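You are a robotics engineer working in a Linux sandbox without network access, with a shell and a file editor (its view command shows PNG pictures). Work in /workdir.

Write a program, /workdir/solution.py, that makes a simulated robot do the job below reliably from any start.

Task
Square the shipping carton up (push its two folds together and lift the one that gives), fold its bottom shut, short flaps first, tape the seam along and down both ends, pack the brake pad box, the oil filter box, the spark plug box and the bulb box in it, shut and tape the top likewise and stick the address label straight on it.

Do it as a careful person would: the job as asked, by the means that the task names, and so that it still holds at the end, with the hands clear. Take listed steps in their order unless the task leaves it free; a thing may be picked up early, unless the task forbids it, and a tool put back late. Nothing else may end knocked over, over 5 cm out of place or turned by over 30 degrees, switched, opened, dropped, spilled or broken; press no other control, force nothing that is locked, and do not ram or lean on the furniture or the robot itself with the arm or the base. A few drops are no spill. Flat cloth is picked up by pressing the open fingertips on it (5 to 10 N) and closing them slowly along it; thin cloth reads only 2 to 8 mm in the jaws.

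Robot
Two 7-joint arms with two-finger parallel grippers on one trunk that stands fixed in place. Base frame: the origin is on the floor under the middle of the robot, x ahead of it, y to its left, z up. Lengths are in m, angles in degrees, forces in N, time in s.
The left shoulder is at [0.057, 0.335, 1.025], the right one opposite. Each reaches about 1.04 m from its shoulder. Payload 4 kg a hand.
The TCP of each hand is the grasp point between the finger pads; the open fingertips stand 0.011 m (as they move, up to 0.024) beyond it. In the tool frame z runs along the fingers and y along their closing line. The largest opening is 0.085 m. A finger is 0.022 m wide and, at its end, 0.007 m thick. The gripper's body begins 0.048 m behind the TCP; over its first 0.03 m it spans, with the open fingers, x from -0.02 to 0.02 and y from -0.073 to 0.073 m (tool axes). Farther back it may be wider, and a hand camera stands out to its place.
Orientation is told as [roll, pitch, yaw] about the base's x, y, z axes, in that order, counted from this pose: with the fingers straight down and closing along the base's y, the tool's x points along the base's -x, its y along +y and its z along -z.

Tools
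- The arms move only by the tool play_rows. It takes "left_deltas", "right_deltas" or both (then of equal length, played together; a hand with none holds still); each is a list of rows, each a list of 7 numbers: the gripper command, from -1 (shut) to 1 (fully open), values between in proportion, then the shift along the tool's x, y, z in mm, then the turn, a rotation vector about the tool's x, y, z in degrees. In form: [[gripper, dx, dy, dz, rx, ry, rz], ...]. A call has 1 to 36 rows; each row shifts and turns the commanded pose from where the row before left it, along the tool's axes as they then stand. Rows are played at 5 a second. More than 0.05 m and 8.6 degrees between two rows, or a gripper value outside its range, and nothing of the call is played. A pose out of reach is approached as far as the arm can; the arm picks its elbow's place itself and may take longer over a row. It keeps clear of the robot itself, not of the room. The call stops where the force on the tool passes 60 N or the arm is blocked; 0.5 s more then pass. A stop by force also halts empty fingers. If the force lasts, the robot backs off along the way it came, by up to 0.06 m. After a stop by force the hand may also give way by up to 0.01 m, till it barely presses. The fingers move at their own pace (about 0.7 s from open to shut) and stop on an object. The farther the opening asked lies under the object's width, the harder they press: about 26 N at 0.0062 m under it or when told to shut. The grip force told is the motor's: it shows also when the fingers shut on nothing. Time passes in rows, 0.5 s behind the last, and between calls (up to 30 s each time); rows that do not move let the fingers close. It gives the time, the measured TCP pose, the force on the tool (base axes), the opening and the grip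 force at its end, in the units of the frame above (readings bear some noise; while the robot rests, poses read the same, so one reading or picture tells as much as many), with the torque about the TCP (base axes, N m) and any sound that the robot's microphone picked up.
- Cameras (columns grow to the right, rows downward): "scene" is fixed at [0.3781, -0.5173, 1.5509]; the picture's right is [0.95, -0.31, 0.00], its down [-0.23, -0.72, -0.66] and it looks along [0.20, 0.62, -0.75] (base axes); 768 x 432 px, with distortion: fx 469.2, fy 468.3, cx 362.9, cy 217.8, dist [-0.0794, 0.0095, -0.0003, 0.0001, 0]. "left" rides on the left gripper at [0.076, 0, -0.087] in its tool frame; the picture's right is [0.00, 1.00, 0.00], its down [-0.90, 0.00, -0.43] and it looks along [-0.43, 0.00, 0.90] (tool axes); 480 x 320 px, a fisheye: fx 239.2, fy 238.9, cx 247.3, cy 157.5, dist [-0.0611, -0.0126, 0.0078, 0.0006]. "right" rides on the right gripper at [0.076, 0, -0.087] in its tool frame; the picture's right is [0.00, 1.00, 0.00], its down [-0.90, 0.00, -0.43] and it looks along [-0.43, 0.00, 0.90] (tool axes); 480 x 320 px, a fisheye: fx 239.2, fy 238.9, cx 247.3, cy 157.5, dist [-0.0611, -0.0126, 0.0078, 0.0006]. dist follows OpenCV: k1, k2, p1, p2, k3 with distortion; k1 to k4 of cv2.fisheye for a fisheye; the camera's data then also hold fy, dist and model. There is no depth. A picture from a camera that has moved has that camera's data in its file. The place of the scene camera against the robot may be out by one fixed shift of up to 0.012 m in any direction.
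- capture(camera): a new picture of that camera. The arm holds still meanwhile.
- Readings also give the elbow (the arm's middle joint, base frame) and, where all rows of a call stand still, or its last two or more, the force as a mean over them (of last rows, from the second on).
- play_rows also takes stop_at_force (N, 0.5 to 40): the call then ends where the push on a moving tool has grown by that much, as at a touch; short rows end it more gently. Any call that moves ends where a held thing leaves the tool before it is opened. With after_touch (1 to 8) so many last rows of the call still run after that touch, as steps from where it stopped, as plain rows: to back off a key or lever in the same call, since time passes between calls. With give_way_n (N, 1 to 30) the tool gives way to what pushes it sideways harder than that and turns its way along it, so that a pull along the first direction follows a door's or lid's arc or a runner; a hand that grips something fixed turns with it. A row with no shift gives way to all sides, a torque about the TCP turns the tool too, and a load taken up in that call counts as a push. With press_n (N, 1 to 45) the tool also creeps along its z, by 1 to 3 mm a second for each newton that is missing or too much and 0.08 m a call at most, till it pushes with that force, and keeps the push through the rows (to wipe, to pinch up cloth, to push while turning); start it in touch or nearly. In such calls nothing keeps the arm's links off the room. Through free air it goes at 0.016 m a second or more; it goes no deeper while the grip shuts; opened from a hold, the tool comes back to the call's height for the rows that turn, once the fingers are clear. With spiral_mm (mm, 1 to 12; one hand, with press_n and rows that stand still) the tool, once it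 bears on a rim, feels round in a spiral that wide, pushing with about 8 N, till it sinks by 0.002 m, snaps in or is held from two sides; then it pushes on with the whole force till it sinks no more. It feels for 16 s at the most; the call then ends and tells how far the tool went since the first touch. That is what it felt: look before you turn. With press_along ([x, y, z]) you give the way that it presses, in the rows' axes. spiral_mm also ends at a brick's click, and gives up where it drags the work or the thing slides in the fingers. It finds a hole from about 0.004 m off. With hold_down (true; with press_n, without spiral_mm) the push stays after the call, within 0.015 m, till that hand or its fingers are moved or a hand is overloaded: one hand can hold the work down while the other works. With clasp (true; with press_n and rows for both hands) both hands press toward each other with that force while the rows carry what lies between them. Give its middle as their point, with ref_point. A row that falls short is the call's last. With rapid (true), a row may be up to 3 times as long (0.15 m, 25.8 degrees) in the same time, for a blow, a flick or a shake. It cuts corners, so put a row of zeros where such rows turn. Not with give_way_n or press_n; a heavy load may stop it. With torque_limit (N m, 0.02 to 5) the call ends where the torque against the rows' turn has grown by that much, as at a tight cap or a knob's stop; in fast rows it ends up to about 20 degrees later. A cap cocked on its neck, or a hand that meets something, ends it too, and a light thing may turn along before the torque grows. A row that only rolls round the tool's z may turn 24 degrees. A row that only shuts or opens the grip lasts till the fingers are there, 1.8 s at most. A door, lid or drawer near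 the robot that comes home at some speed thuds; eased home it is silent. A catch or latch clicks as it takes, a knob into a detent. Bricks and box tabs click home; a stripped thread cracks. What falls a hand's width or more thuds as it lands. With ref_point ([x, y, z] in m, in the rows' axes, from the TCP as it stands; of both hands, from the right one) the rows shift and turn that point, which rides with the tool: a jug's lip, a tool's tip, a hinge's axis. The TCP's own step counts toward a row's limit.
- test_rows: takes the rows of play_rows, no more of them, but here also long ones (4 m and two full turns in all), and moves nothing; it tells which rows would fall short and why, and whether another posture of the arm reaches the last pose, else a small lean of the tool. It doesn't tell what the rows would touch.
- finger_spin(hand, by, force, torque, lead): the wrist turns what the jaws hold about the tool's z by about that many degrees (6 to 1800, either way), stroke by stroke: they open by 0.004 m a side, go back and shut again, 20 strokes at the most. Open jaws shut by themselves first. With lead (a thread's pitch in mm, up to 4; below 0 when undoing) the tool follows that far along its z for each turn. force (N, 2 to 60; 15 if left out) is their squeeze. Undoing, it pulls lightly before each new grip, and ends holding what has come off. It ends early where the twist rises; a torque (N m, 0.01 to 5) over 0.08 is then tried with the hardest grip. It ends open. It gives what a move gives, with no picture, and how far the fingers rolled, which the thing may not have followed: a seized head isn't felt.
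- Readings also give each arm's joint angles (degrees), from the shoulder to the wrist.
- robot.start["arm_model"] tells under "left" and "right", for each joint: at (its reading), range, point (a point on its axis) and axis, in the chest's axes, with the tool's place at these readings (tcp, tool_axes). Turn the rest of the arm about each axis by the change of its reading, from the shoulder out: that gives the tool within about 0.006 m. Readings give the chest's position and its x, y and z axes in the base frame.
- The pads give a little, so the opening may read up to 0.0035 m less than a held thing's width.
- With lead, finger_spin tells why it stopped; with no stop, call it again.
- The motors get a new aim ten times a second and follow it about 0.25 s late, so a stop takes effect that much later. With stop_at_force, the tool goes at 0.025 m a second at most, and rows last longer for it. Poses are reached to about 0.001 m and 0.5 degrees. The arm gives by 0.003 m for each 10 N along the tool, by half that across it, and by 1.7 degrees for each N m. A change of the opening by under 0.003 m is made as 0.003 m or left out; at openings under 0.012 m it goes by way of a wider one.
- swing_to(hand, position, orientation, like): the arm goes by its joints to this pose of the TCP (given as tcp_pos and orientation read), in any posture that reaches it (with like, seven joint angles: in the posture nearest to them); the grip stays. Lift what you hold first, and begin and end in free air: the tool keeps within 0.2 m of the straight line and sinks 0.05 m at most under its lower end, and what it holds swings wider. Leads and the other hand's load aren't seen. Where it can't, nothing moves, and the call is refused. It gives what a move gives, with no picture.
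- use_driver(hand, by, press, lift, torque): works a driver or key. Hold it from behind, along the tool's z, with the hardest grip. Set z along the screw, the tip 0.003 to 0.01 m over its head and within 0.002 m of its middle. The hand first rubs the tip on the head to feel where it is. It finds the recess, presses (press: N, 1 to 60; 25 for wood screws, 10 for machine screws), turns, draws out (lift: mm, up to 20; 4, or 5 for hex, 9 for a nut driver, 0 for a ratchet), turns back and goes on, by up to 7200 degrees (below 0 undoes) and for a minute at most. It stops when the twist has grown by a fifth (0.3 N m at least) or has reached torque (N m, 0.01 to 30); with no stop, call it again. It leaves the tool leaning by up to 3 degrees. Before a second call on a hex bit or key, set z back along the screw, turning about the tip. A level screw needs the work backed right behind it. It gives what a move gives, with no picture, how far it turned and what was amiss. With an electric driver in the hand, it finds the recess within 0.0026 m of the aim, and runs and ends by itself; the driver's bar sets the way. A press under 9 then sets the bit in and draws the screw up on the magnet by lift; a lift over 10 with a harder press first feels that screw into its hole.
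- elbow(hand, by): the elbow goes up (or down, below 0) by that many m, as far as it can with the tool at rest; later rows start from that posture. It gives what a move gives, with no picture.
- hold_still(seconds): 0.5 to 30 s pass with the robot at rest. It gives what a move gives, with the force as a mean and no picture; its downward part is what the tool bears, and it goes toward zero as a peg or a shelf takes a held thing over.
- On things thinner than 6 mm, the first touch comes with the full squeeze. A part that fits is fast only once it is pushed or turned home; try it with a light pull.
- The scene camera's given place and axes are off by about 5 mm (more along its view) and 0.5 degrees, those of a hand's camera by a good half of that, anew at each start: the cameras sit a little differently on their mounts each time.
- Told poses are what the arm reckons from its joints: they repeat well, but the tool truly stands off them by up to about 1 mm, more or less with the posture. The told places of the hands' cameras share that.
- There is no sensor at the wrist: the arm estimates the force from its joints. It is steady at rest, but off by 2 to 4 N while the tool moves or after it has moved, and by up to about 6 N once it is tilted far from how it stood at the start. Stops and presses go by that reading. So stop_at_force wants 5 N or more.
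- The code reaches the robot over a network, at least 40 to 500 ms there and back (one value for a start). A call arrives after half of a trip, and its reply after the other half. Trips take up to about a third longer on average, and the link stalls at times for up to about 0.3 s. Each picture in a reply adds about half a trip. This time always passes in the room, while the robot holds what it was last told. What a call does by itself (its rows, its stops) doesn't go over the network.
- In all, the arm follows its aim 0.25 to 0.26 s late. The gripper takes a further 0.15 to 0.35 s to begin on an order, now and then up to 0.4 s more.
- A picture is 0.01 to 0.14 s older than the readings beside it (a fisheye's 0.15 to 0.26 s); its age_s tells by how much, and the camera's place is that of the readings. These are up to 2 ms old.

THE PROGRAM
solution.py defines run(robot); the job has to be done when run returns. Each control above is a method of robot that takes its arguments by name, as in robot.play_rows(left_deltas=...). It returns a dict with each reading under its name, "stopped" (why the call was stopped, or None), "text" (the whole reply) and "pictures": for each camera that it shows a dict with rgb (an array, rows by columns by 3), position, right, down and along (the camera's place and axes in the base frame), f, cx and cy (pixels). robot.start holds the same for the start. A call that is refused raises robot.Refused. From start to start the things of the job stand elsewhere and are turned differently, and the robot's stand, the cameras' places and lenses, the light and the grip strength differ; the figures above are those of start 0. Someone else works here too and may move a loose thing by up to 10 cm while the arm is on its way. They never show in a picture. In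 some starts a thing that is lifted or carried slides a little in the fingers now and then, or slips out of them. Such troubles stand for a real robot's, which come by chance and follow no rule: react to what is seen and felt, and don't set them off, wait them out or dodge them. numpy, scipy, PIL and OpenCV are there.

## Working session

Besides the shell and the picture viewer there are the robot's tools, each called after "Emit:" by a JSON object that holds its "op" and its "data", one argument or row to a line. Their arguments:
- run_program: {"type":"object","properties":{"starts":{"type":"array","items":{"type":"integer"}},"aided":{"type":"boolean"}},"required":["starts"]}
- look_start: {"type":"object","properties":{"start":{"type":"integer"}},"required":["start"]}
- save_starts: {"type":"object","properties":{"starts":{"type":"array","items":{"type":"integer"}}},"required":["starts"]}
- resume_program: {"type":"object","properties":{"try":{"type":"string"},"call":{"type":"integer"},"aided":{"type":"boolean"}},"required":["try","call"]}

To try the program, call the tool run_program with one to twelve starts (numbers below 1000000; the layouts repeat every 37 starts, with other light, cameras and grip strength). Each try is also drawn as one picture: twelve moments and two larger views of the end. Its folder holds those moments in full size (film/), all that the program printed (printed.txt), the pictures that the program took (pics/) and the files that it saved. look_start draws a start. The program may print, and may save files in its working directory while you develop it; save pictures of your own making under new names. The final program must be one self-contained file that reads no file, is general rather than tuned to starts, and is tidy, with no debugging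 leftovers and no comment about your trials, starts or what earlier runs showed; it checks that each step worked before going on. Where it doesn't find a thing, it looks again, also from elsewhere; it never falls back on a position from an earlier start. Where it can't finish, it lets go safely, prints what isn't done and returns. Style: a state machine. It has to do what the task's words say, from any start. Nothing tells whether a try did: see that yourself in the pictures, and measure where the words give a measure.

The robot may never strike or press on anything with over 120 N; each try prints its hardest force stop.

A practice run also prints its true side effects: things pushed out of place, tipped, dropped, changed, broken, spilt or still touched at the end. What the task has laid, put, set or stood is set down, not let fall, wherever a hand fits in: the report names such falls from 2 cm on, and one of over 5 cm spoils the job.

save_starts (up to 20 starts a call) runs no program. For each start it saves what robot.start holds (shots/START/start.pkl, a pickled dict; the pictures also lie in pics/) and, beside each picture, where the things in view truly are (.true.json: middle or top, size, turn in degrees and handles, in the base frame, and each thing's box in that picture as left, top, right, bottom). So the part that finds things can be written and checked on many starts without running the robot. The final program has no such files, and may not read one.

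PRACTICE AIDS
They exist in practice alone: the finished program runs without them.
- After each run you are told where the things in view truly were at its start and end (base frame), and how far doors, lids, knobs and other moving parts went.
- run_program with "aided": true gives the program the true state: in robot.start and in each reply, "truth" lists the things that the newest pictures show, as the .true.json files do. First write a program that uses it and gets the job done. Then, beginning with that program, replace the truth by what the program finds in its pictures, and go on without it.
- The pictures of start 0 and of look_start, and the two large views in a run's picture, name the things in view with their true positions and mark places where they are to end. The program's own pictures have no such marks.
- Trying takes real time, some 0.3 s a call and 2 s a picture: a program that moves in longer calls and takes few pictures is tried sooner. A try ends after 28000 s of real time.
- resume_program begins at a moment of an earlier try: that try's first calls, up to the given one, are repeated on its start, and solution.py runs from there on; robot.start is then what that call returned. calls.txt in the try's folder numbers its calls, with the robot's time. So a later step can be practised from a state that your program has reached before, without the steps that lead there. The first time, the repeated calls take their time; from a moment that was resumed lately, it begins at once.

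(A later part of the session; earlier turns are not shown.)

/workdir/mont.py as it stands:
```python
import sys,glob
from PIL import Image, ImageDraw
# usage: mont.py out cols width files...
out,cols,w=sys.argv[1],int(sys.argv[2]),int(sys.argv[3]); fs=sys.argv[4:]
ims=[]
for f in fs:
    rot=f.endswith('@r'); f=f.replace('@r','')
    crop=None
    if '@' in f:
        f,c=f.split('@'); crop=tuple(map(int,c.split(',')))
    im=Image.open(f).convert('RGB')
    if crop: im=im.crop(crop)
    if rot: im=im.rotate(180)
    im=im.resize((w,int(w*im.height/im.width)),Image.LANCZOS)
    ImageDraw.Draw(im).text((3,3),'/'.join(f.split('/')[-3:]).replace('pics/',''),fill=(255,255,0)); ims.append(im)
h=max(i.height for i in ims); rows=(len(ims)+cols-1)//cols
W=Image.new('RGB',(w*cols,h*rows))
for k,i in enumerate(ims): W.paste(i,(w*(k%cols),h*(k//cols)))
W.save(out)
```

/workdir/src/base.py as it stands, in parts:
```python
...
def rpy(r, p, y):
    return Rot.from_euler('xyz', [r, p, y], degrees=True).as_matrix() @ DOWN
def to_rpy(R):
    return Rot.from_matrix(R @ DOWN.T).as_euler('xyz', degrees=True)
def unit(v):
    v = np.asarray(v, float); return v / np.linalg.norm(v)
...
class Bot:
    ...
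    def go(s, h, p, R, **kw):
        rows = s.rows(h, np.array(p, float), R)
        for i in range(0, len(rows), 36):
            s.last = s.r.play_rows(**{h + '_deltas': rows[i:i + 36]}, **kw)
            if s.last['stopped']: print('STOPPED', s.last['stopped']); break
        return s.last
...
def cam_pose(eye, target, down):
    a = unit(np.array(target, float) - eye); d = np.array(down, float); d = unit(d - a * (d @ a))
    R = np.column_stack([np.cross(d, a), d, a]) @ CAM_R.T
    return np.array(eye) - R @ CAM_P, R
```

```bash
cd /workdir; ls runs/004_start0/pics | grep png | tr '\n' ' '; P=runs/004_start0/pics; python3 mont.py v/a.png 2 900 $(ls $P/*left.png | sed -n '2,7p' | sed 's/$/@r/') $(ls $P/*right.png | sed -n '2p' | sed 's/$/@r/')
```

```text
000_left.png 000_right.png 000_scene.png 002_left.png 005_left.png 007_left.png 009_left.png 012_left.png 016_right.png 018_right.png 020_right.png 022_right.png 025_right.png 027_right.png 
```

View /workdir/v/a.png

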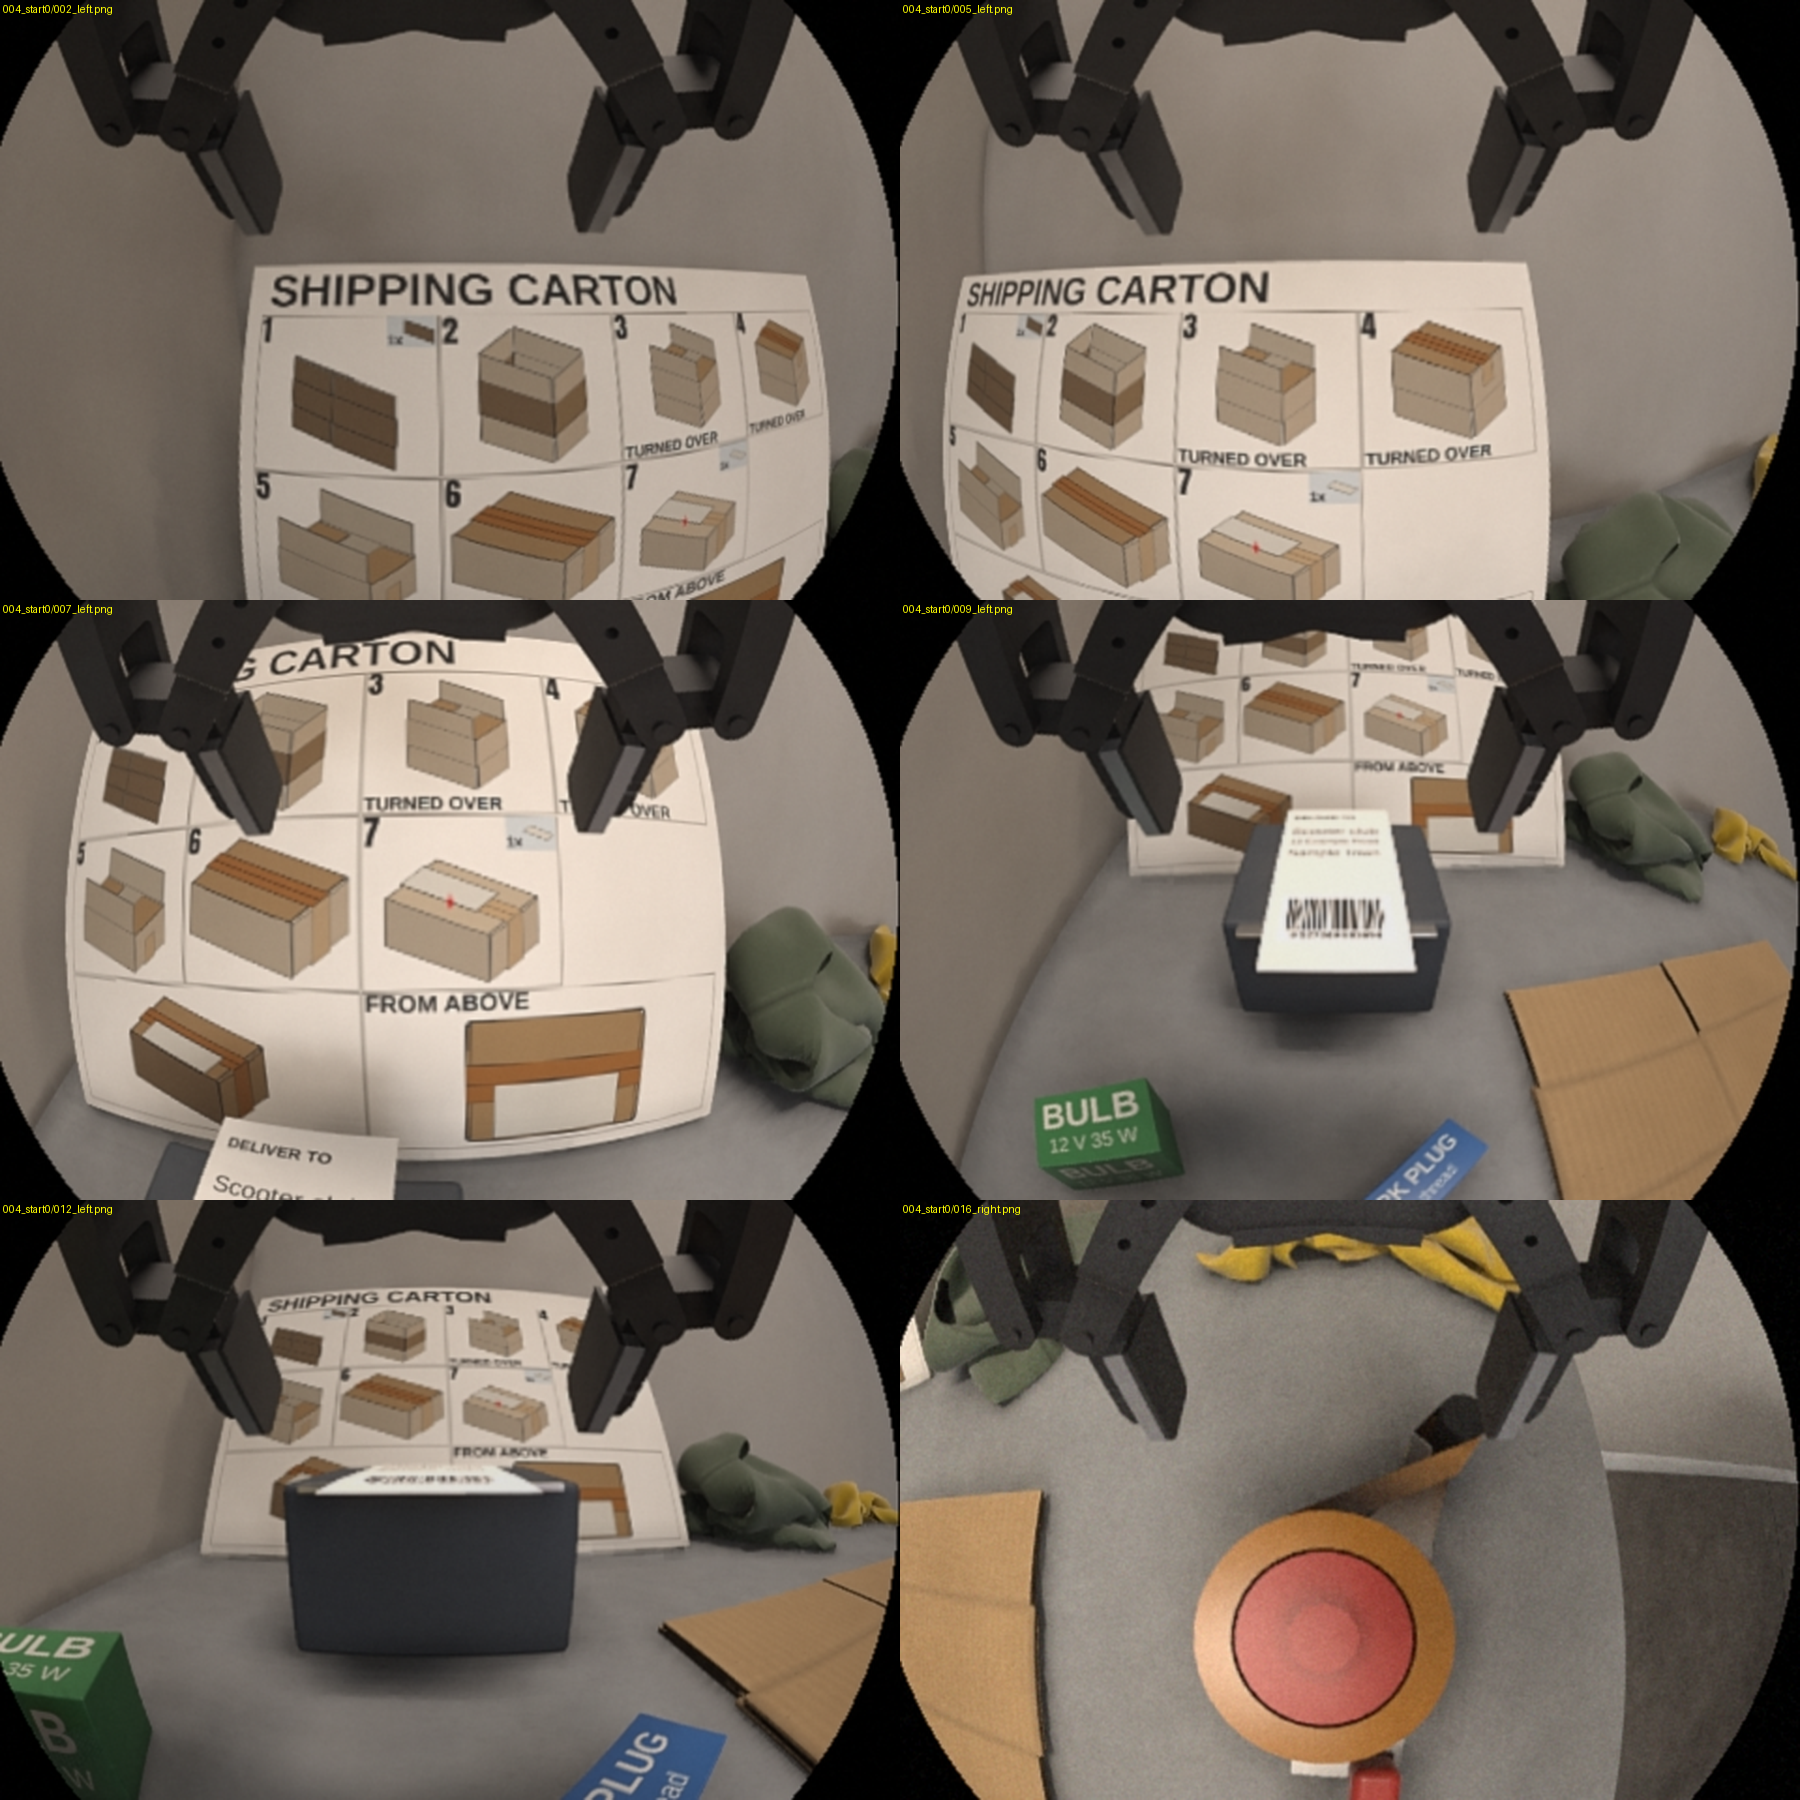

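```bash
cd /workdir; cat > src/kin.py <<'EOF'
def skew(a):
    return np.array([[0, -a[2], a[1]], [a[2], 0, -a[0]], [-a[1], a[0], 0]])
def turn(axis, deg):
    K = skew(unit(axis)); t = np.radians(deg)
    return np.eye(3) + np.sin(t) * K + (1 - np.cos(t)) * K @ K
class Kin:
    def __init__(s, start, hand):
        m = start['arm_model'][hand]
        o = np.array(start['chest position']); A = np.array(start['chest axes']).T
        s.at = np.array(m['at']); s.lo, s.hi = np.array(m['range']).T
        s.pt = np.array(m['point']) @ A.T + o; s.ax = np.array([unit(a) for a in m['axis']]) @ A.T
        s.tcp = A @ m['tcp'] + o; s.R = Rot.from_matrix(A @ np.array(m['tool_axes']).T).as_matrix()
        s.K = [skew(a) for a in s.ax]; s.K2 = [k @ k for k in s.K]
    def fk(s, q):
        R = np.eye(3); t = np.zeros(3); P = []; Z = []
        d = np.radians(np.asarray(q) - s.at)
        for i in range(7):
            P.append(R @ s.pt[i] + t); Z.append(R @ s.ax[i])
            R = R @ (np.eye(3) + np.sin(d[i]) * s.K[i] + (1 - np.cos(d[i])) * s.K2[i])
            t = P[-1] - R @ s.pt[i]
        return R @ s.tcp + t, R @ s.R, np.array(P), np.array(Z)
    def ik(s, p, R, q, iters=60, margin=3):
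        q = np.array(q, float)
        for _ in range(iters):
            p1, R1, P, Z = s.fk(q)
            e = np.r_[p - p1, 0.3 * Rot.from_matrix(R @ R1.T).as_rotvec()]
            if np.linalg.norm(e) < 2e-4: return q, True
            J = np.vstack([np.cross(Z, p1 - P).T, 0.3 * Z.T])
            for _ in range(2):
                dq = np.degrees(J.T @ np.linalg.solve(J @ J.T + 1e-4 * np.eye(6), e))
                stuck = ((q >= s.hi - margin) & (dq > 0)) | ((q <= s.lo + margin) & (dq < 0))
                if not stuck.any(): break
                J[:, stuck] = 0
            q = np.clip(q + dq * min(1, 20 / max(1e-9, abs(dq).max())), s.lo + margin, s.hi - margin)
        return q, False
EOF
cat > t.py <<'EOF'
exec(open('src/base.py').read()); exec(open('src/kin.py').read())
import pickle
np.set_printoptions(precision=3,suppress=True,linewidth=150)
st=pickle.load(open('shots/0/start.pkl','rb'))
for h in ['left','right']:
    k=Kin(st,h)
    p,R,P,Z=k.fk(np.zeros(7)); print(p,R,P,Z,sep='\n')
k=Kin(st,'right')
p,R,_,_=k.fk([-14.4, 77.2, -84.3, 18.7, 79.9, 107.2, 175.3]); print(p,to_rpy(R))
for yaw in [180,90,-90]:
    print(k.ik(np.array([.53,-.43,.77]),rpy(0,0,yaw),[0,30,0,80,0,70,0]))
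k=Kin(st,'left')
for yaw in [180,90,-90]:
    print(k.ik(np.array([.53,.43,.77]),rpy(0,0,yaw),[0,30,0,80,0,70,0]))
for s in range(0,37,3):
    st=pickle.load(open(f'shots/{s}/start.pkl','rb')); print(st['left_joint angles'],st['right_joint angles'],st['left_orientation'],st['right_orientation'])
EOF
python3 t.py
```

```text
[0.06  0.328 2.07 ]
[[-1. -0. -0.]
 [ 0. -1.  0.]
 [-0.  0.  1.]]
[[0.06  0.33  0.896]
 [0.06  0.335 1.025]
 [0.06  0.342 1.235]
 [0.06  0.335 1.446]
 [0.06  0.329 1.654]
 [0.06  0.329 1.76 ]
 [0.06  0.328 1.928]]
[[ 0.  0. -1.]
 [ 0.  1.  0.]
 [-0. -0.  1.]
 [ 0.  1. -0.]
 [-0. -0.  1.]
 [ 0.  1. -0.]
 [-0.  0.  1.]]
[ 0.06  -0.329  2.069]
[[-1. -0. -0.]
 [ 0. -1.  0.]
 [-0.  0.  1.]]
[[ 0.06  -0.33   0.896]
 [ 0.06  -0.336  1.025]
 [ 0.06  -0.342  1.235]
 [ 0.06  -0.336  1.446]
 [ 0.06  -0.329  1.654]
 [ 0.06  -0.329  1.76 ]
 [ 0.06  -0.329  1.927]]
[[ 0.  0.  1.]
 [ 0.  1.  0.]
 [ 0. -0. -1.]
 [ 0.  1. -0.]
 [ 0. -0. -1.]
 [ 0.  1. -0.]
 [ 0. -0. -1.]]
[ 0.723 -0.417  0.88 ] [ 0.016  6.924 -0.068]
(array([-11.827,  43.576,   0.444,  99.178,  -0.499,  37.244,  12.57 ]), True)
(array([ -0.372,  44.369,  18.259,  99.639, -20.248,  39.25 , -60.392]), True)
(array([-23.74 ,  45.474, -18.263,  98.599,  20.677,  39.265,  84.447]), True)
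(array([-11.929,  43.563,   0.446,  99.194,  -0.516,  37.246,  12.652]), True)
(array([-23.84 ,  45.459, -18.265,  98.611,  20.659,  39.269,  84.52 ]), True)
(array([ -0.476,  44.351,  18.254,  99.672, -20.256,  39.241, -60.314]), True)
[-30.9, 23.2, -45.7, 84.6, 16.6, 79.3, 164.5] [36.2, 15.2, -7.6, 80.6, 2.0, 84.3, 136.3] [0.0, 0.0, 0.0] [0.0, 0.0, 0.0]
[57.0, 16.5, 76.1, 84.3, -16.0, 91.6, -162.0] [35.8, 15.7, -8.7, 81.1, 2.4, 83.2, 135.6] [0.0, 0.0, 0.0] [0.0, -0.1, 0.0]
[32.4, 24.6, 61.7, 78.2, -21.5, 89.5, -152.8] [25.0, 23.7, -13.2, 76.0, 5.3, 80.8, 141.9] [0.0, -0.1, -0.1] [0.1, 0.0, -0.1]
[30.2, 22.5, 58.8, 79.8, -19.1, 88.2, -152.9] [39.9, 17.7, -5.2, 83.0, 1.6, 79.3, 134.9] [0.0, 0.0, 0.1] [0.0, 0.0, 0.0]
[26.6, 21.7, 51.5, 86.8, -17.2, 79.7, -154.1] [28.1, 23.1, -9.2, 69.9, 3.6, 87.1, 143.2] [0.0, -0.1, 0.1] [0.1, -0.1, -0.1]
[34.0, 24.6, 66.8, 81.0, -22.5, 88.8, -148.7] [12.1, 35.6, -29.2, 66.0, 16.6, 82.4, 141.1] [0.0, -0.1, -0.1] [0.0, 0.0, -0.2]
[-10.5, 18.7, -26.6, 89.4, 8.5, 74.0, 162.7] [20.5, 22.3, -18.2, 73.9, 6.9, 84.8, 141.9] [-0.1, 0.0, 0.0] [0.0, 0.0, 0.0]
[37.6, 29.6, 63.5, 93.7, -27.4, 74.0, -149.2] [38.5, 18.3, -6.7, 86.8, 2.1, 75.0, 134.5] [0.0, 0.0, -0.1] [0.0, 0.0, -0.1]
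[-38.2, 20.2, -57.9, 90.3, 17.3, 79.2, 158.6] [-0.7, 32.3, -39.9, 73.0, 20.2, 81.7, 142.4] [0.0, 0.1, 0.0] [0.1, 0.0, 0.0]
[31.3, 29.5, 65.4, 76.1, -26.7, 90.6, -149.4] [22.6, 22.5, -16.2, 69.7, 6.2, 88.6, 142.1] [0.0, 0.0, 0.0] [0.0, 0.0, -0.1]
[-11.7, 18.4, -26.4, 92.8, 8.6, 70.9, 163.8] [-2.7, 32.9, -40.1, 78.8, 21.1, 76.0, 142.0] [0.1, 0.0, -0.1] [0.0, 0.1, 0.0]
[27.8, 23.0, 52.0, 85.9, -18.1, 79.9, -155.0] [45.4, 20.7, -0.3, 84.1, 0.1, 75.1, 134.3] [0.1, 0.0, 0.0] [0.0, 0.0, -0.1]
[28.5, 23.3, 52.4, 80.6, -18.3, 85.0, -156.9] [27.9, 27.4, -12.3, 79.6, 5.8, 73.7, 139.5] [0.0, 0.0, 0.0] [0.0, 0.0, 0.0]
```

```bash
cd /workdir; cat src/base.py src/kin.py > solution.py; cat >> solution.py <<'EOF'
def run(robot):
    b = Bot(robot)
    def tr(r, name):
        for t in r.get('truth', []):
            if name in t['name']: print('   ', t)
    def look(h, eye, tgt, down, swing=False):
        p, R = cam_pose(eye, tgt, down)
        if swing:
            r = b.last = robot.swing_to(hand=h, position=list(map(float,p)), orientation=list(map(float,to_rpy(R))), like=[0,30,0,90,0,60,0])
        else:
            r = b.go(h, p, R)
        print(h, np.round(p,3), np.round(to_rpy(R)), r[h+'_tcp_pos'], r[h+'_orientation'], r[h+'_joint angles'])
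        tr(robot.capture(camera=h), 'gun')
    b.last = robot.swing_to(hand='right', position=[0.55,-0.43,0.95], orientation=[0,0,176], like=[0,30,0,90,0,60,0]); print(b.last['text'])
    b.last = robot.swing_to(hand='left', position=[0.5,0.2,1.0], orientation=[0,0,180], like=[0,30,0,90,0,60,0])
    robot.capture(camera='right')
    b.go('right',[0.70,-0.46,0.86],rpy(0,-20,176)); robot.capture(camera='right')
    b.go('right',[0.565,-0.4334,0.86],rpy(0,0,176)); robot.capture(camera='right')
    b.go('right',[0.565,-0.4334,0.769],rpy(0,0,176))
    print(robot.hold_still(seconds=1)['text'])
    b.grip['right']=-1
    b.last=robot.play_rows(right_deltas=[[-1,0,0,0,0,0,0]]*3); print(b.last['text'])
    tr(robot.capture(camera='right'),'gun')
    b.go('right',[0.565,-0.4334,0.9],rpy(0,0,176))
    print(robot.hold_still(seconds=1)['text'])
    tr(robot.capture(camera='right'),'gun')
    b.go('right',[0.5,-0.25,0.85],rpy(0,0,270))
    tr(robot.capture(camera='right'),'gun'); print(b.last['right_tcp_pos'],b.last['right_orientation'])
    look('left',[0.53,-0.06,1.02],[0.53,-0.07,0.85],[0,1,0])
    look('left',[0.53,0.06,0.95],[0.53,-0.05,0.85],[0,0,-1])
    look('left',[0.53,0.10,0.87],[0.53,-0.05,0.85],[0,0,-1])
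    look('left',[0.42,0.06,0.88],[0.53,-0.05,0.85],[0,0,-1])
    look('left',[0.66,0.06,0.9],[0.53,-0.05,0.85],[0,0,-1])
    look('left',[0.66,-0.05,0.98],[0.53,-0.06,0.85],[0,1,0])
    robot.capture(camera='scene')
EOF
```

```text
(no output)
```

Emit:
{"op": "run_program", "data": {
  "starts": [0],
  "aided": true
}}

```text
start 0: the program ran to its end; ended at 50 s after 29 calls; force stops 0; side effects: pk gun is still touched; picture: runs/005_start0/film.png
truly, at the start (base frame, m): shipping carton middle [0.61, 0.024, 0.742], turned -88.0 degrees; brake pad box middle [0.487, 0.212, 0.755], turned -76.0 degrees; shipping carton inside top [0.568, 0.023, 0.818], turned -88.0 degrees; oil filter box middle [0.533, 0.332, 0.764], turned -80.0 degrees; spark plug box middle [0.593, 0.217, 0.753], turned -47.0 degrees; bulb box middle [0.612, 0.365, 0.759], turned -68.0 degrees; address label middle [0.765, 0.247, 0.815], turned -91.0 degrees; shipping carton back bottom flap middle [0.529, -0.129, 0.751], turned to 0.0 degrees (shut 90.0, open 0.0); shipping carton front bottom flap middle [0.523, 0.021, 0.742], turned to 0.0 degrees (shut 90.0, open 0.0); shipping carton left bottom flap middle [0.526, 0.056, 0.748], turned to 0.0 degrees (shut 90.0, open 0.0); label feeder middle [0.768, 0.247, 0.777], turned -91.0 degrees; shipping carton right bottom flap middle [0.534, -0.163, 0.744], turned to -0.0 degrees (shut 90.0, open 0.0); shipping carton left wall middle [0.608, 0.059, 0.748], turned to 2.0 degrees (shut 90.0, open 0.0); shipping carton back wall middle [0.615, -0.125, 0.751], turned to 178.0 degrees (shut 90.0, open 0.0); shipping carton right wall middle [0.616, -0.161, 0.744], turned to 2.0 degrees (shut 90.0, open 0.0);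 shipping carton left top flap middle [0.691, 0.063, 0.748], turned to 0.0 degrees (shut 90.0, open 0.0)
truly, at the end (base frame, m): shipping carton inside top [0.568, 0.023, 0.818], turned -88.0 degrees; oil filter box middle [0.533, 0.332, 0.764], turned -80.0 degrees; spark plug box middle [0.593, 0.217, 0.753], turned -47.0 degrees; bulb box middle [0.612, 0.365, 0.759], turned -68.0 degrees; address label middle [0.765, 0.247, 0.815], turned -91.0 degrees; red tape gun middle [0.483, -0.189, 0.845], turned 90.0 degrees; shipping carton back bottom flap middle [0.529, -0.129, 0.751], turned to 0.0 degrees (shut 90.0, open 0.0); shipping carton front bottom flap middle [0.523, 0.021, 0.742], turned to 0.0 degrees (shut 90.0, open 0.0); shipping carton left wall middle [0.608, 0.059, 0.748], turned to 2.0 degrees (shut 90.0, open 0.0); shipping carton left bottom flap middle [0.526, 0.056, 0.748], turned to 0.0 degrees (shut 90.0, open 0.0); shipping carton right wall middle [0.616, -0.161, 0.744], turned to 2.0 degrees (shut 90.0, open 0.0); shipping carton back wall middle [0.615, -0.125, 0.751], turned to 178.0 degrees (shut 90.0, open 0.0); shipping carton front top flap middle [0.696, 0.028, 0.742], turned to 0.0 degrees (shut 90.0, open 0.0); shipping carton left top flap middle [0.691, 0.063, 0.748], turned to 0.0 degrees (shut 90.0, open 0.0); shipping carton back top flap middle [0.701, -0.122, 0.751], turned to 0.0 degrees (shut 90.0, open 0.0); shipping carton right top flap middle [0.699, -0.157, 0.744], turned to -0.0 degrees (shut 90.0, open 0.0)
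truly, parts that move: shipping carton back bottom flap turns from 90 (shut) to 0 (open) degrees: 0 at the start, 0 to 0 on the way, 0 at the end; shipping carton front bottom flap turns from 90 (shut) to 0 (open) degrees: 0 at the start, 0 to 0 on the way, 0 at the end; shipping carton left bottom flap turns from 90 (shut) to 0 (open) degrees: 0 at the start, 0 to 0 on the way, 0 at the end; shipping carton right bottom flap turns from 90 (shut) to 0 (open) degrees: -0 at the start, -0 to -0 on the way, -0 at the end; shipping carton left wall turns from 90 (shut) to 0 (open) degrees: 2 at the start, 2 to 2 on the way, 2 at the end; shipping carton back wall turns from 90 (shut) to 0 (open) degrees: 178 at the start, 178 to 178 on the way, 178 at the end; shipping carton right wall turns from 90 (shut) to 0 (open) degrees: 2 at the start, 2 to 2 on the way, 2 at the end; shipping carton left top flap turns from 90 (shut) to 0 (open) degrees: 0 at the start, 0 to 0 on the way, 0 at the end
top_z': [0.81, 0.882], 'handles': [[0.5, -0.284, 0.85]]}
[0.5007, -0.2508, 0.8494] [1.4, 0.3, -90.3]
left [ 0.53  -0.035  0.907] [ 0. 29. 90.] [0.5292, -0.0358, 0.907] [-0.3, 28.6, 89.7] [3.8, 43.5, -36.8, 85.9, -0.4, 41.9, 61.5]
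    {'name': 'red tape gun', 'centre': [0.483, -0.191, 0.846], 'size': [0.307, 0.125, 0.058], 'yaw': 90.0, 'tilt': 3, 'foot_top_z': [0.81, 0.882], 'handles': [[0.5, -0.284, 0.85]]}
STOPPED stopped in row 4 (left hand): the arm was blocked (upper arm on something outside); the commanded pose is now the measured one
left [ 0.53  -0.001  0.852] [-0. 73. 90.] [0.5276, -0.0233, 0.8815] [-1.1, 46.5, 88.6] [-15.1, 55.9, -53.2, 96.6, -6.2, 26.5, 80.4]
    {'name': 'red tape gun', 'centre': [0.483, -0.19, 0.845], 'size': [0.307, 0.125, 0.058], 'yaw': 90.0, 'tilt': 3, 'foot_top_z': [0.809, 0.882], 'handles': [[0.5, -0.284, 0.849]]}
STOPPED stopped in row 2 (left hand): the arm was blocked (upper arm on something outside); the commanded pose is now the measured one
left [ 0.53  -0.006  0.824] [180.  72. -90.] [0.525, -0.0301, 0.8865] [-2.8, 47.2, 86.1] [-15.2, 56.2, -54.2, 96.6, -5.9, 26.2, 81.4]
    {'name': 'red tape gun', 'centre': [0.483, -0.19, 0.846], 'size': [0.307, 0.125, 0.058], 'yaw': 90.0, 'tilt': 3, 'foot_top_z': [0.809, 0.882], 'handles': [[0.5, -0.284, 0.849]]}
STOPPED stopped in row 2 (left hand): the arm was blocked (upper arm on something outside); the commanded pose is now the measured one
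left [ 0.493 -0.013  0.828] [180.  75. -45.] [0.5189, -0.0408, 0.892] [-5.5, 48.2, 83.7] [-15.2, 56.2, -55.7, 98.4, -5.8, 23.1, 82.3]
    {'name': 'red tape gun', 'centre': [0.483, -0.19, 0.845], 'size': [0.307, 0.125, 0.058], 'yaw': 90.0, 'tilt': 3, 'foot_top_z': [0.809, 0.881], 'handles': [[0.5, -0.284, 0.849]]}
STOPPED stopped in row 2 (left hand): the arm was blocked; the commanded pose is now the measured one
left [ 0.585 -0.003  0.839] [-180.   81. -140.] [0.5171, -0.0455, 0.897] [-7.0, 48.7, 81.1] [-15.2, 56.4, -56.5, 98.0, -5.4, 23.6, 83.3]
    {'name': 'red tape gun', 'centre': [0.483, -0.19, 0.845], 'size': [0.307, 0.125, 0.058], 'yaw': 90.0, 'tilt': 3, 'foot_top_z': [0.809, 0.881], 'handles': [[0.5, -0.283, 0.849]]}
left [ 0.58  -0.025  0.9  ] [ 49.  20. 111.] [0.5791, -0.0216, 0.898] [46.9, 21.4, 111.1] [13.6, 82.4, -39.0, 8.2, -7.8, 114.4, 48.4]
    {'name': 'red tape gun', 'centre': [0.483, -0.189, 0.845], 'size': [0.307, 0.125, 0.058], 'yaw': 90.0, 'tilt': 3, 'foot_top_z': [0.809, 0.881], 'handles': [[0.5, -0.283, 0.849]]}
```

```bash
cd /workdir; grep -E "right_(force|wrist|grip|grasp|orient)|gun" runs/005_start0/printed.txt | cut -c1-230 | head -26;  P=runs/005_start0/pics; ls $P | grep png | tr '\n' ' '; python3 mont.py v/a.png 2 800 $(ls $P/*right.png | sed -n '3p;5p') $(ls $P/*left.png | sed -n '2,3p;7p') $(ls $P/*scene.png | tail -1)
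```

```text
right_orientation: [-0.2, 0.0, 176.1]
right_force: [2.6, 1.1, -0.3]
right_wrist_torque: [-0.3, 0.39, 0.02]
right_gripper_width: 0.0851
right_grasp_force: 0.0
right_orientation: [0.0, 0.0, 176.0]
right_force: [0.3, 1.4, -0.1]
right_wrist_torque: [-0.25, 0.08, -0.02]
right_gripper_width: 0.0851
right_grasp_force: 0.1
right_orientation: [0.0, -0.1, 176.0]
right_force: [-0.4, 2.1, 1.1]
right_wrist_torque: [-0.26, 0.33, 0.07]
right_gripper_width: 0.0221
right_grasp_force: 25.6
    {'name': 'red tape gun', 'centre': [0.625, -0.42, 0.769], 'size': [0.307, 0.125, 0.058], 'yaw': -4.0, 'tilt': 0, 'foot_top_z': [0.74, 0.798], 'handles': [[0.531, -0.43, 0.769]]}
right_orientation: [0.0, 0.3, 176.0]
right_force: [0.0, 1.4, -4.0]
right_wrist_torque: [-0.36, 0.37, 0.03]
right_gripper_width: 0.0221
right_grasp_force: 25.4
    {'name': 'red tape gun', 'centre': [0.626, -0.421, 0.897], 'size': [0.307, 0.125, 0.058], 'yaw': -4.0, 'tilt': 2, 'foot_top_z': [0.863, 0.932], 'handles': [[0.531, -0.431, 0.901]]}
    {'name': 'red tape gun', 'centre': [0.483, -0.19, 0.846], 'size': [0.307, 0.125, 0.058], 'yaw': 90.0, 'tilt': 3, 'foot_top_z': [0.81, 0.882], 'handles': [[0.5, -0.284, 0.85]]}
    {'name': 'red tape gun', 'centre': [0.483, -0.191, 0.846], 'size': [0.307, 0.125, 0.058], 'yaw': 90.0, 'tilt': 3, 'foot_top_z': [0.81, 0.882], 'handles': [[0.5, -0.284, 0.85]]}
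    {'name': 'red tape gun', 'centre': [0.483, -0.19, 0.845], 'size': [0.307, 0.125, 0.058], 'yaw': 90.0, 'tilt': 3, 'foot_top_z': [0.809, 0.882], 'handles': [[0.5, -0.284, 0.849]]}
    {'name': 'red tape gun', 'centre': [0.483, -0.19, 0.846], 'size': [0.307, 0.125, 0.058], 'yaw': 90.0, 'tilt': 3, 'foot_top_z': [0.809, 0.882], 'handles': [[0.5, -0.284, 0.849]]}
000_left.png 000_right.png 000_scene.png 005_right.png 007_right.png 010_right.png 015_right.png 018_right.png 021_right.png 023_left.png 026_left.png 028_left.png 030_left.png 032_left.png 035_left.png 036_scene.png 
```

View /workdir/v/a.png

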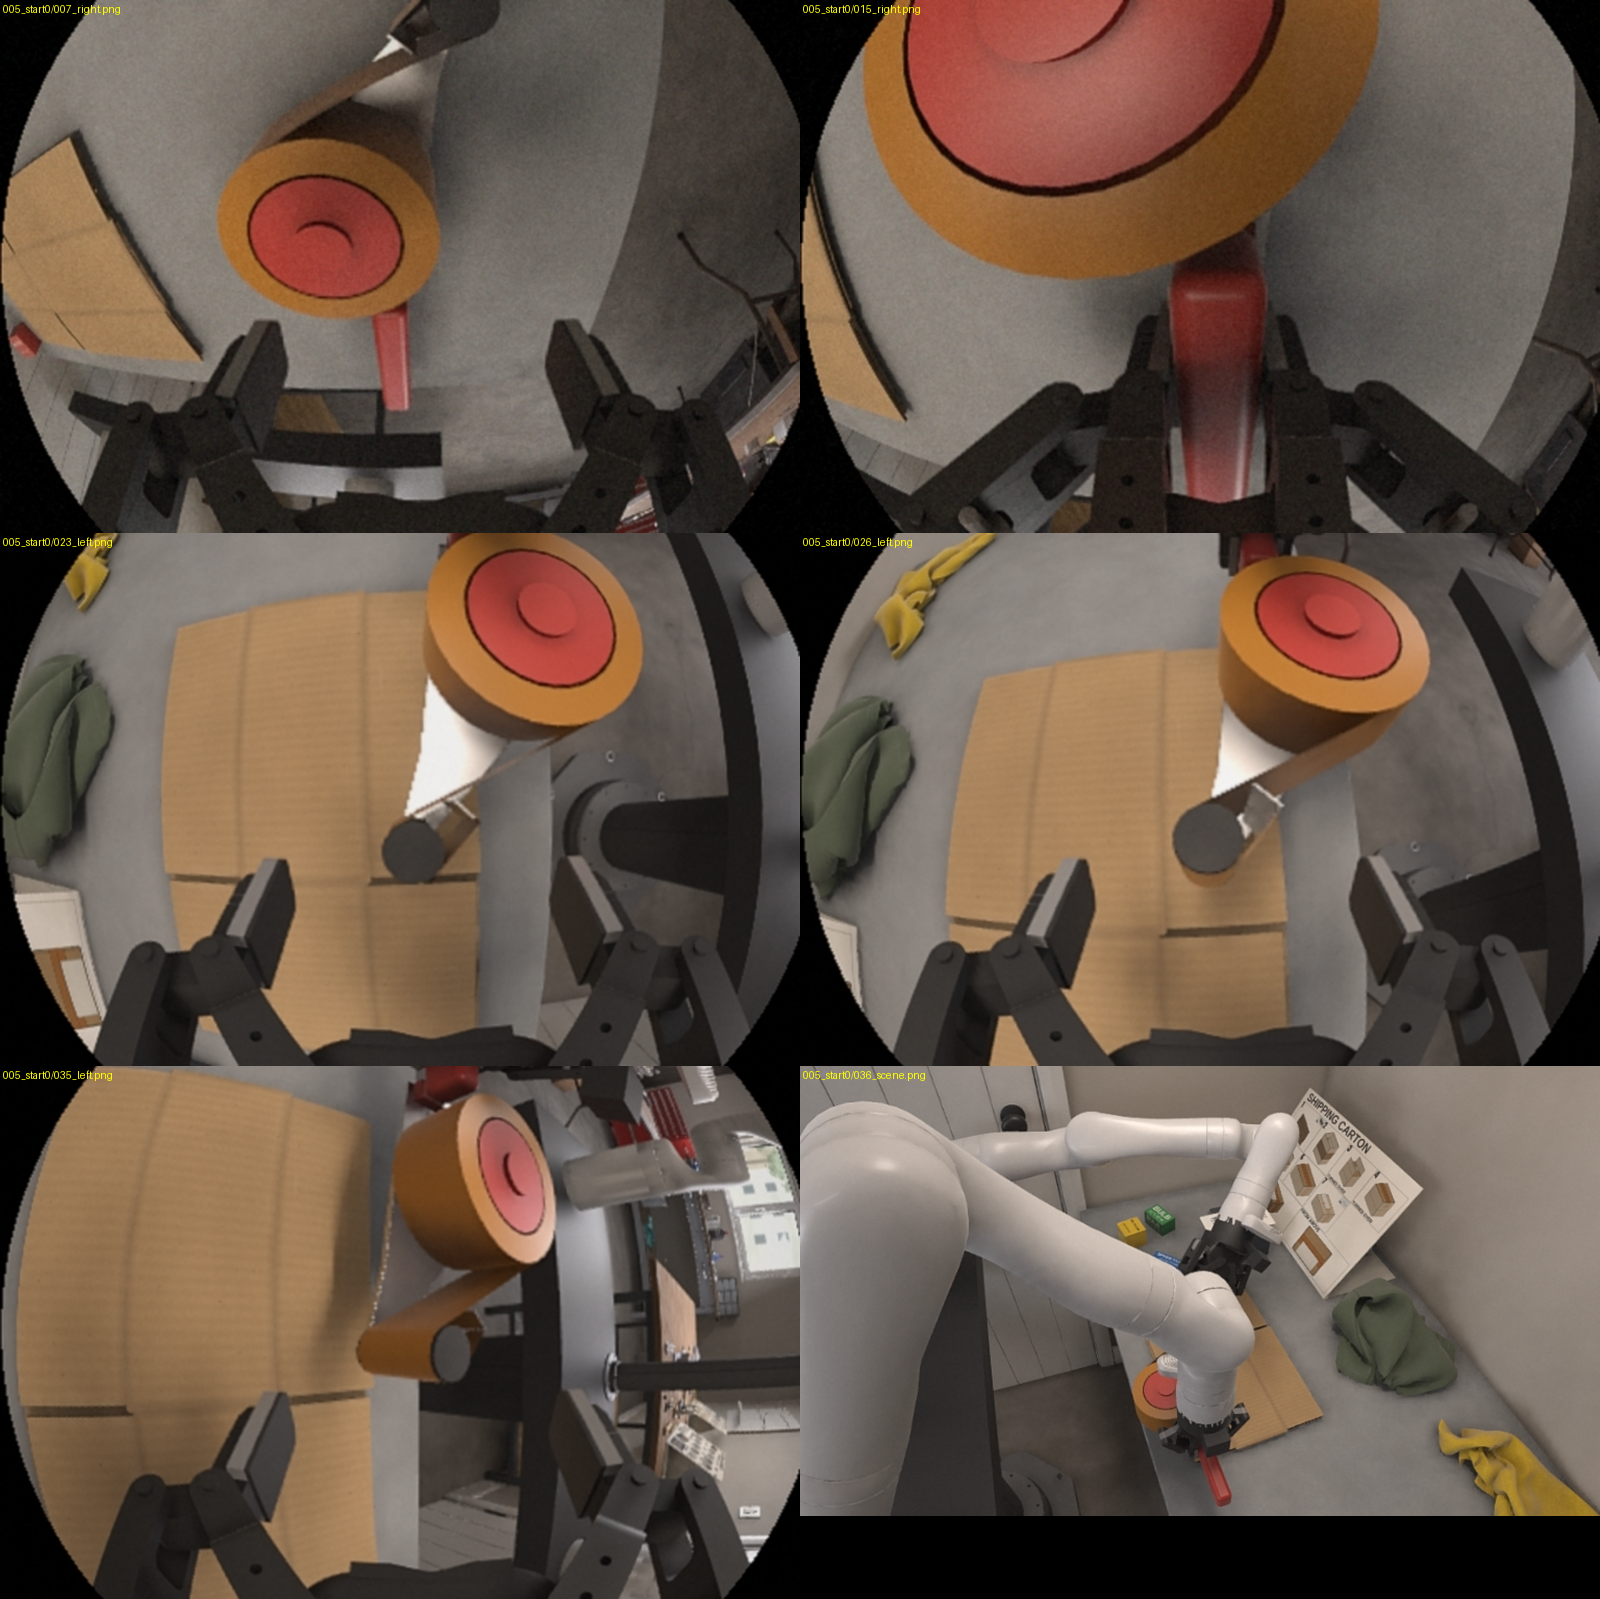

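```bash
cd /workdir; cat > src/cam.py <<'EOF'
class View:
    """A picture with its camera: maps between base-frame points and pixels."""
    def __init__(s, pic):
        s.rgb = np.asarray(pic['rgb'], np.uint8)
        s.eye = np.array(pic['position'], float)
        s.R = np.column_stack([pic['right'], pic['down'], pic['along']]).astype(float)
        s.f = np.array([pic['f'], pic.get('fy', pic['f'])], float)
        s.c = np.array([pic['cx'], pic['cy']], float)
        s.dist = np.array(pic.get('dist', np.zeros(5)), float)
        s.fisheye = pic.get('model') == 'fisheye'
    def project(s, P):
        Q = (np.asarray(P, float) - s.eye) @ s.R
        k = s.dist
        if s.fisheye:
            r = np.maximum(np.hypot(Q[..., 0], Q[..., 1]), 1e-9)
            t = np.arctan2(r, Q[..., 2]); t2 = np.minimum(t, 1.3) ** 2
            d = t * (1 + t2 * (k[0] + t2 * (k[1] + t2 * (k[2] + t2 * k[3]))))
            xy = Q[..., :2] * (d / r)[..., None]
        else:
            z = np.maximum(Q[..., 2], 1e-3); x = Q[..., 0] / z; y = Q[..., 1] / z
            r2 = np.minimum(x * x + y * y, 2.0); g = 1 + r2 * (k[0] + r2 * (k[1] + r2 * k[4]))
            xy = np.stack([x * g + 2 * k[2] * x * y + k[3] * (r2 + 2 * x * x), y * g + k[2] * (r2 + 2 * y * y) + 2 * k[3] * x * y], -1)
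        return xy * s.f + s.c
    def rays(s, px):
        px = np.asarray(px, float); K = np.array([[s.f[0], 0, s.c[0]], [0, s.f[1], s.c[1]], [0, 0, 1]])
        und = cv2.fisheye.undistortPoints if s.fisheye else cv2.undistortPoints
        xy = und(px.reshape(-1, 1, 2), K, s.dist).reshape(-1, 2)
        d = np.c_[xy, np.ones(len(xy))] @ s.R.T
        return (d / np.linalg.norm(d, axis=1, keepdims=True)).reshape(px.shape[:-1] + (3,))
    def on_level(s, px, z):
        d = s.rays(px)
        return s.eye + d * ((z - s.eye[2]) / d[..., 2])[..., None]
    def sample(s, P, img=None):
        px = s.project(P).astype(np.float32)
        return cv2.remap(s.rgb if img is None else img, px[..., 0], px[..., 1], cv2.INTER_LINEAR)
EOF
cat > dev.py <<'EOF'
exec(open('/workdir/src/base.py').read()); exec(open('/workdir/src/kin.py').read()); exec(open('/workdir/src/cam.py').read())
import pickle, json, glob, sys
from PIL import Image
np.set_printoptions(precision=4,suppress=True,linewidth=170)
def load(f):
    d=json.load(open(f.replace('.png','.json'))); d['rgb']=np.array(Image.open(f).convert('RGB')); return View(d)
def top(v,x0,x1,y0,y1,z,res,grid=0.1):
    xs=np.arange(x1,x0,-res); ys=np.arange(y1,y0,-res)
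    X,Y=np.meshgrid(xs,ys,indexing='ij')
    im=v.sample(np.stack([X,Y,np.full_like(X,z)],-1)).copy()
    if grid:
      for x in np.arange(np.ceil(x0/grid)*grid,x1,grid):
        for y in np.arange(np.ceil(y0/grid)*grid,y1,grid):
            cv2.circle(im,(int(round((y1-y)/res)),int(round((x1-x)/res))),1,(0,255,255),-1)
        cv2.putText(im,'%.2f'%x,(0,int((x1-x)/res)),0,0.33,(255,255,0))
      for y in np.arange(np.ceil(y0/grid)*grid,y1,grid*2): cv2.putText(im,'%.2f'%y,(int((y1-y)/res)-12,im.shape[0]-3),0,0.33,(255,255,0))
    return im
def tile(ims,cols,f):
    h=max(i.shape[0] for i in ims); w=max(i.shape[1] for i in ims); rows=(len(ims)+cols-1)//cols
    W=np.zeros((rows*h,cols*w,3),np.uint8)
    for k,i in enumerate(ims):
        if i.ndim==2: i=np.dstack([i]*3)
        W[h*(k//cols):h*(k//cols)+i.shape[0],w*(k%cols):w*(k%cols)+i.shape[1]]=i
    Image.fromarray(W).save(f)
EOF
cat > t.py <<'EOF'
from dev import *
ims=[]
for s in [1,2,4,6,8,11,14,17,18,20,25,26,30,32,33,34]:
    v=load(f'shots/{s}/pics/000_scene.png'); im=top(v,0.33,1.15,-0.72,0.6,0.74,0.003); cv2.putText(im,str(s),(200,15),0,0.6,(255,0,0),2); ims.append(im)
tile(ims,4,'v/a.png')
EOF
python3 t.py
```

```text
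(no output)
```

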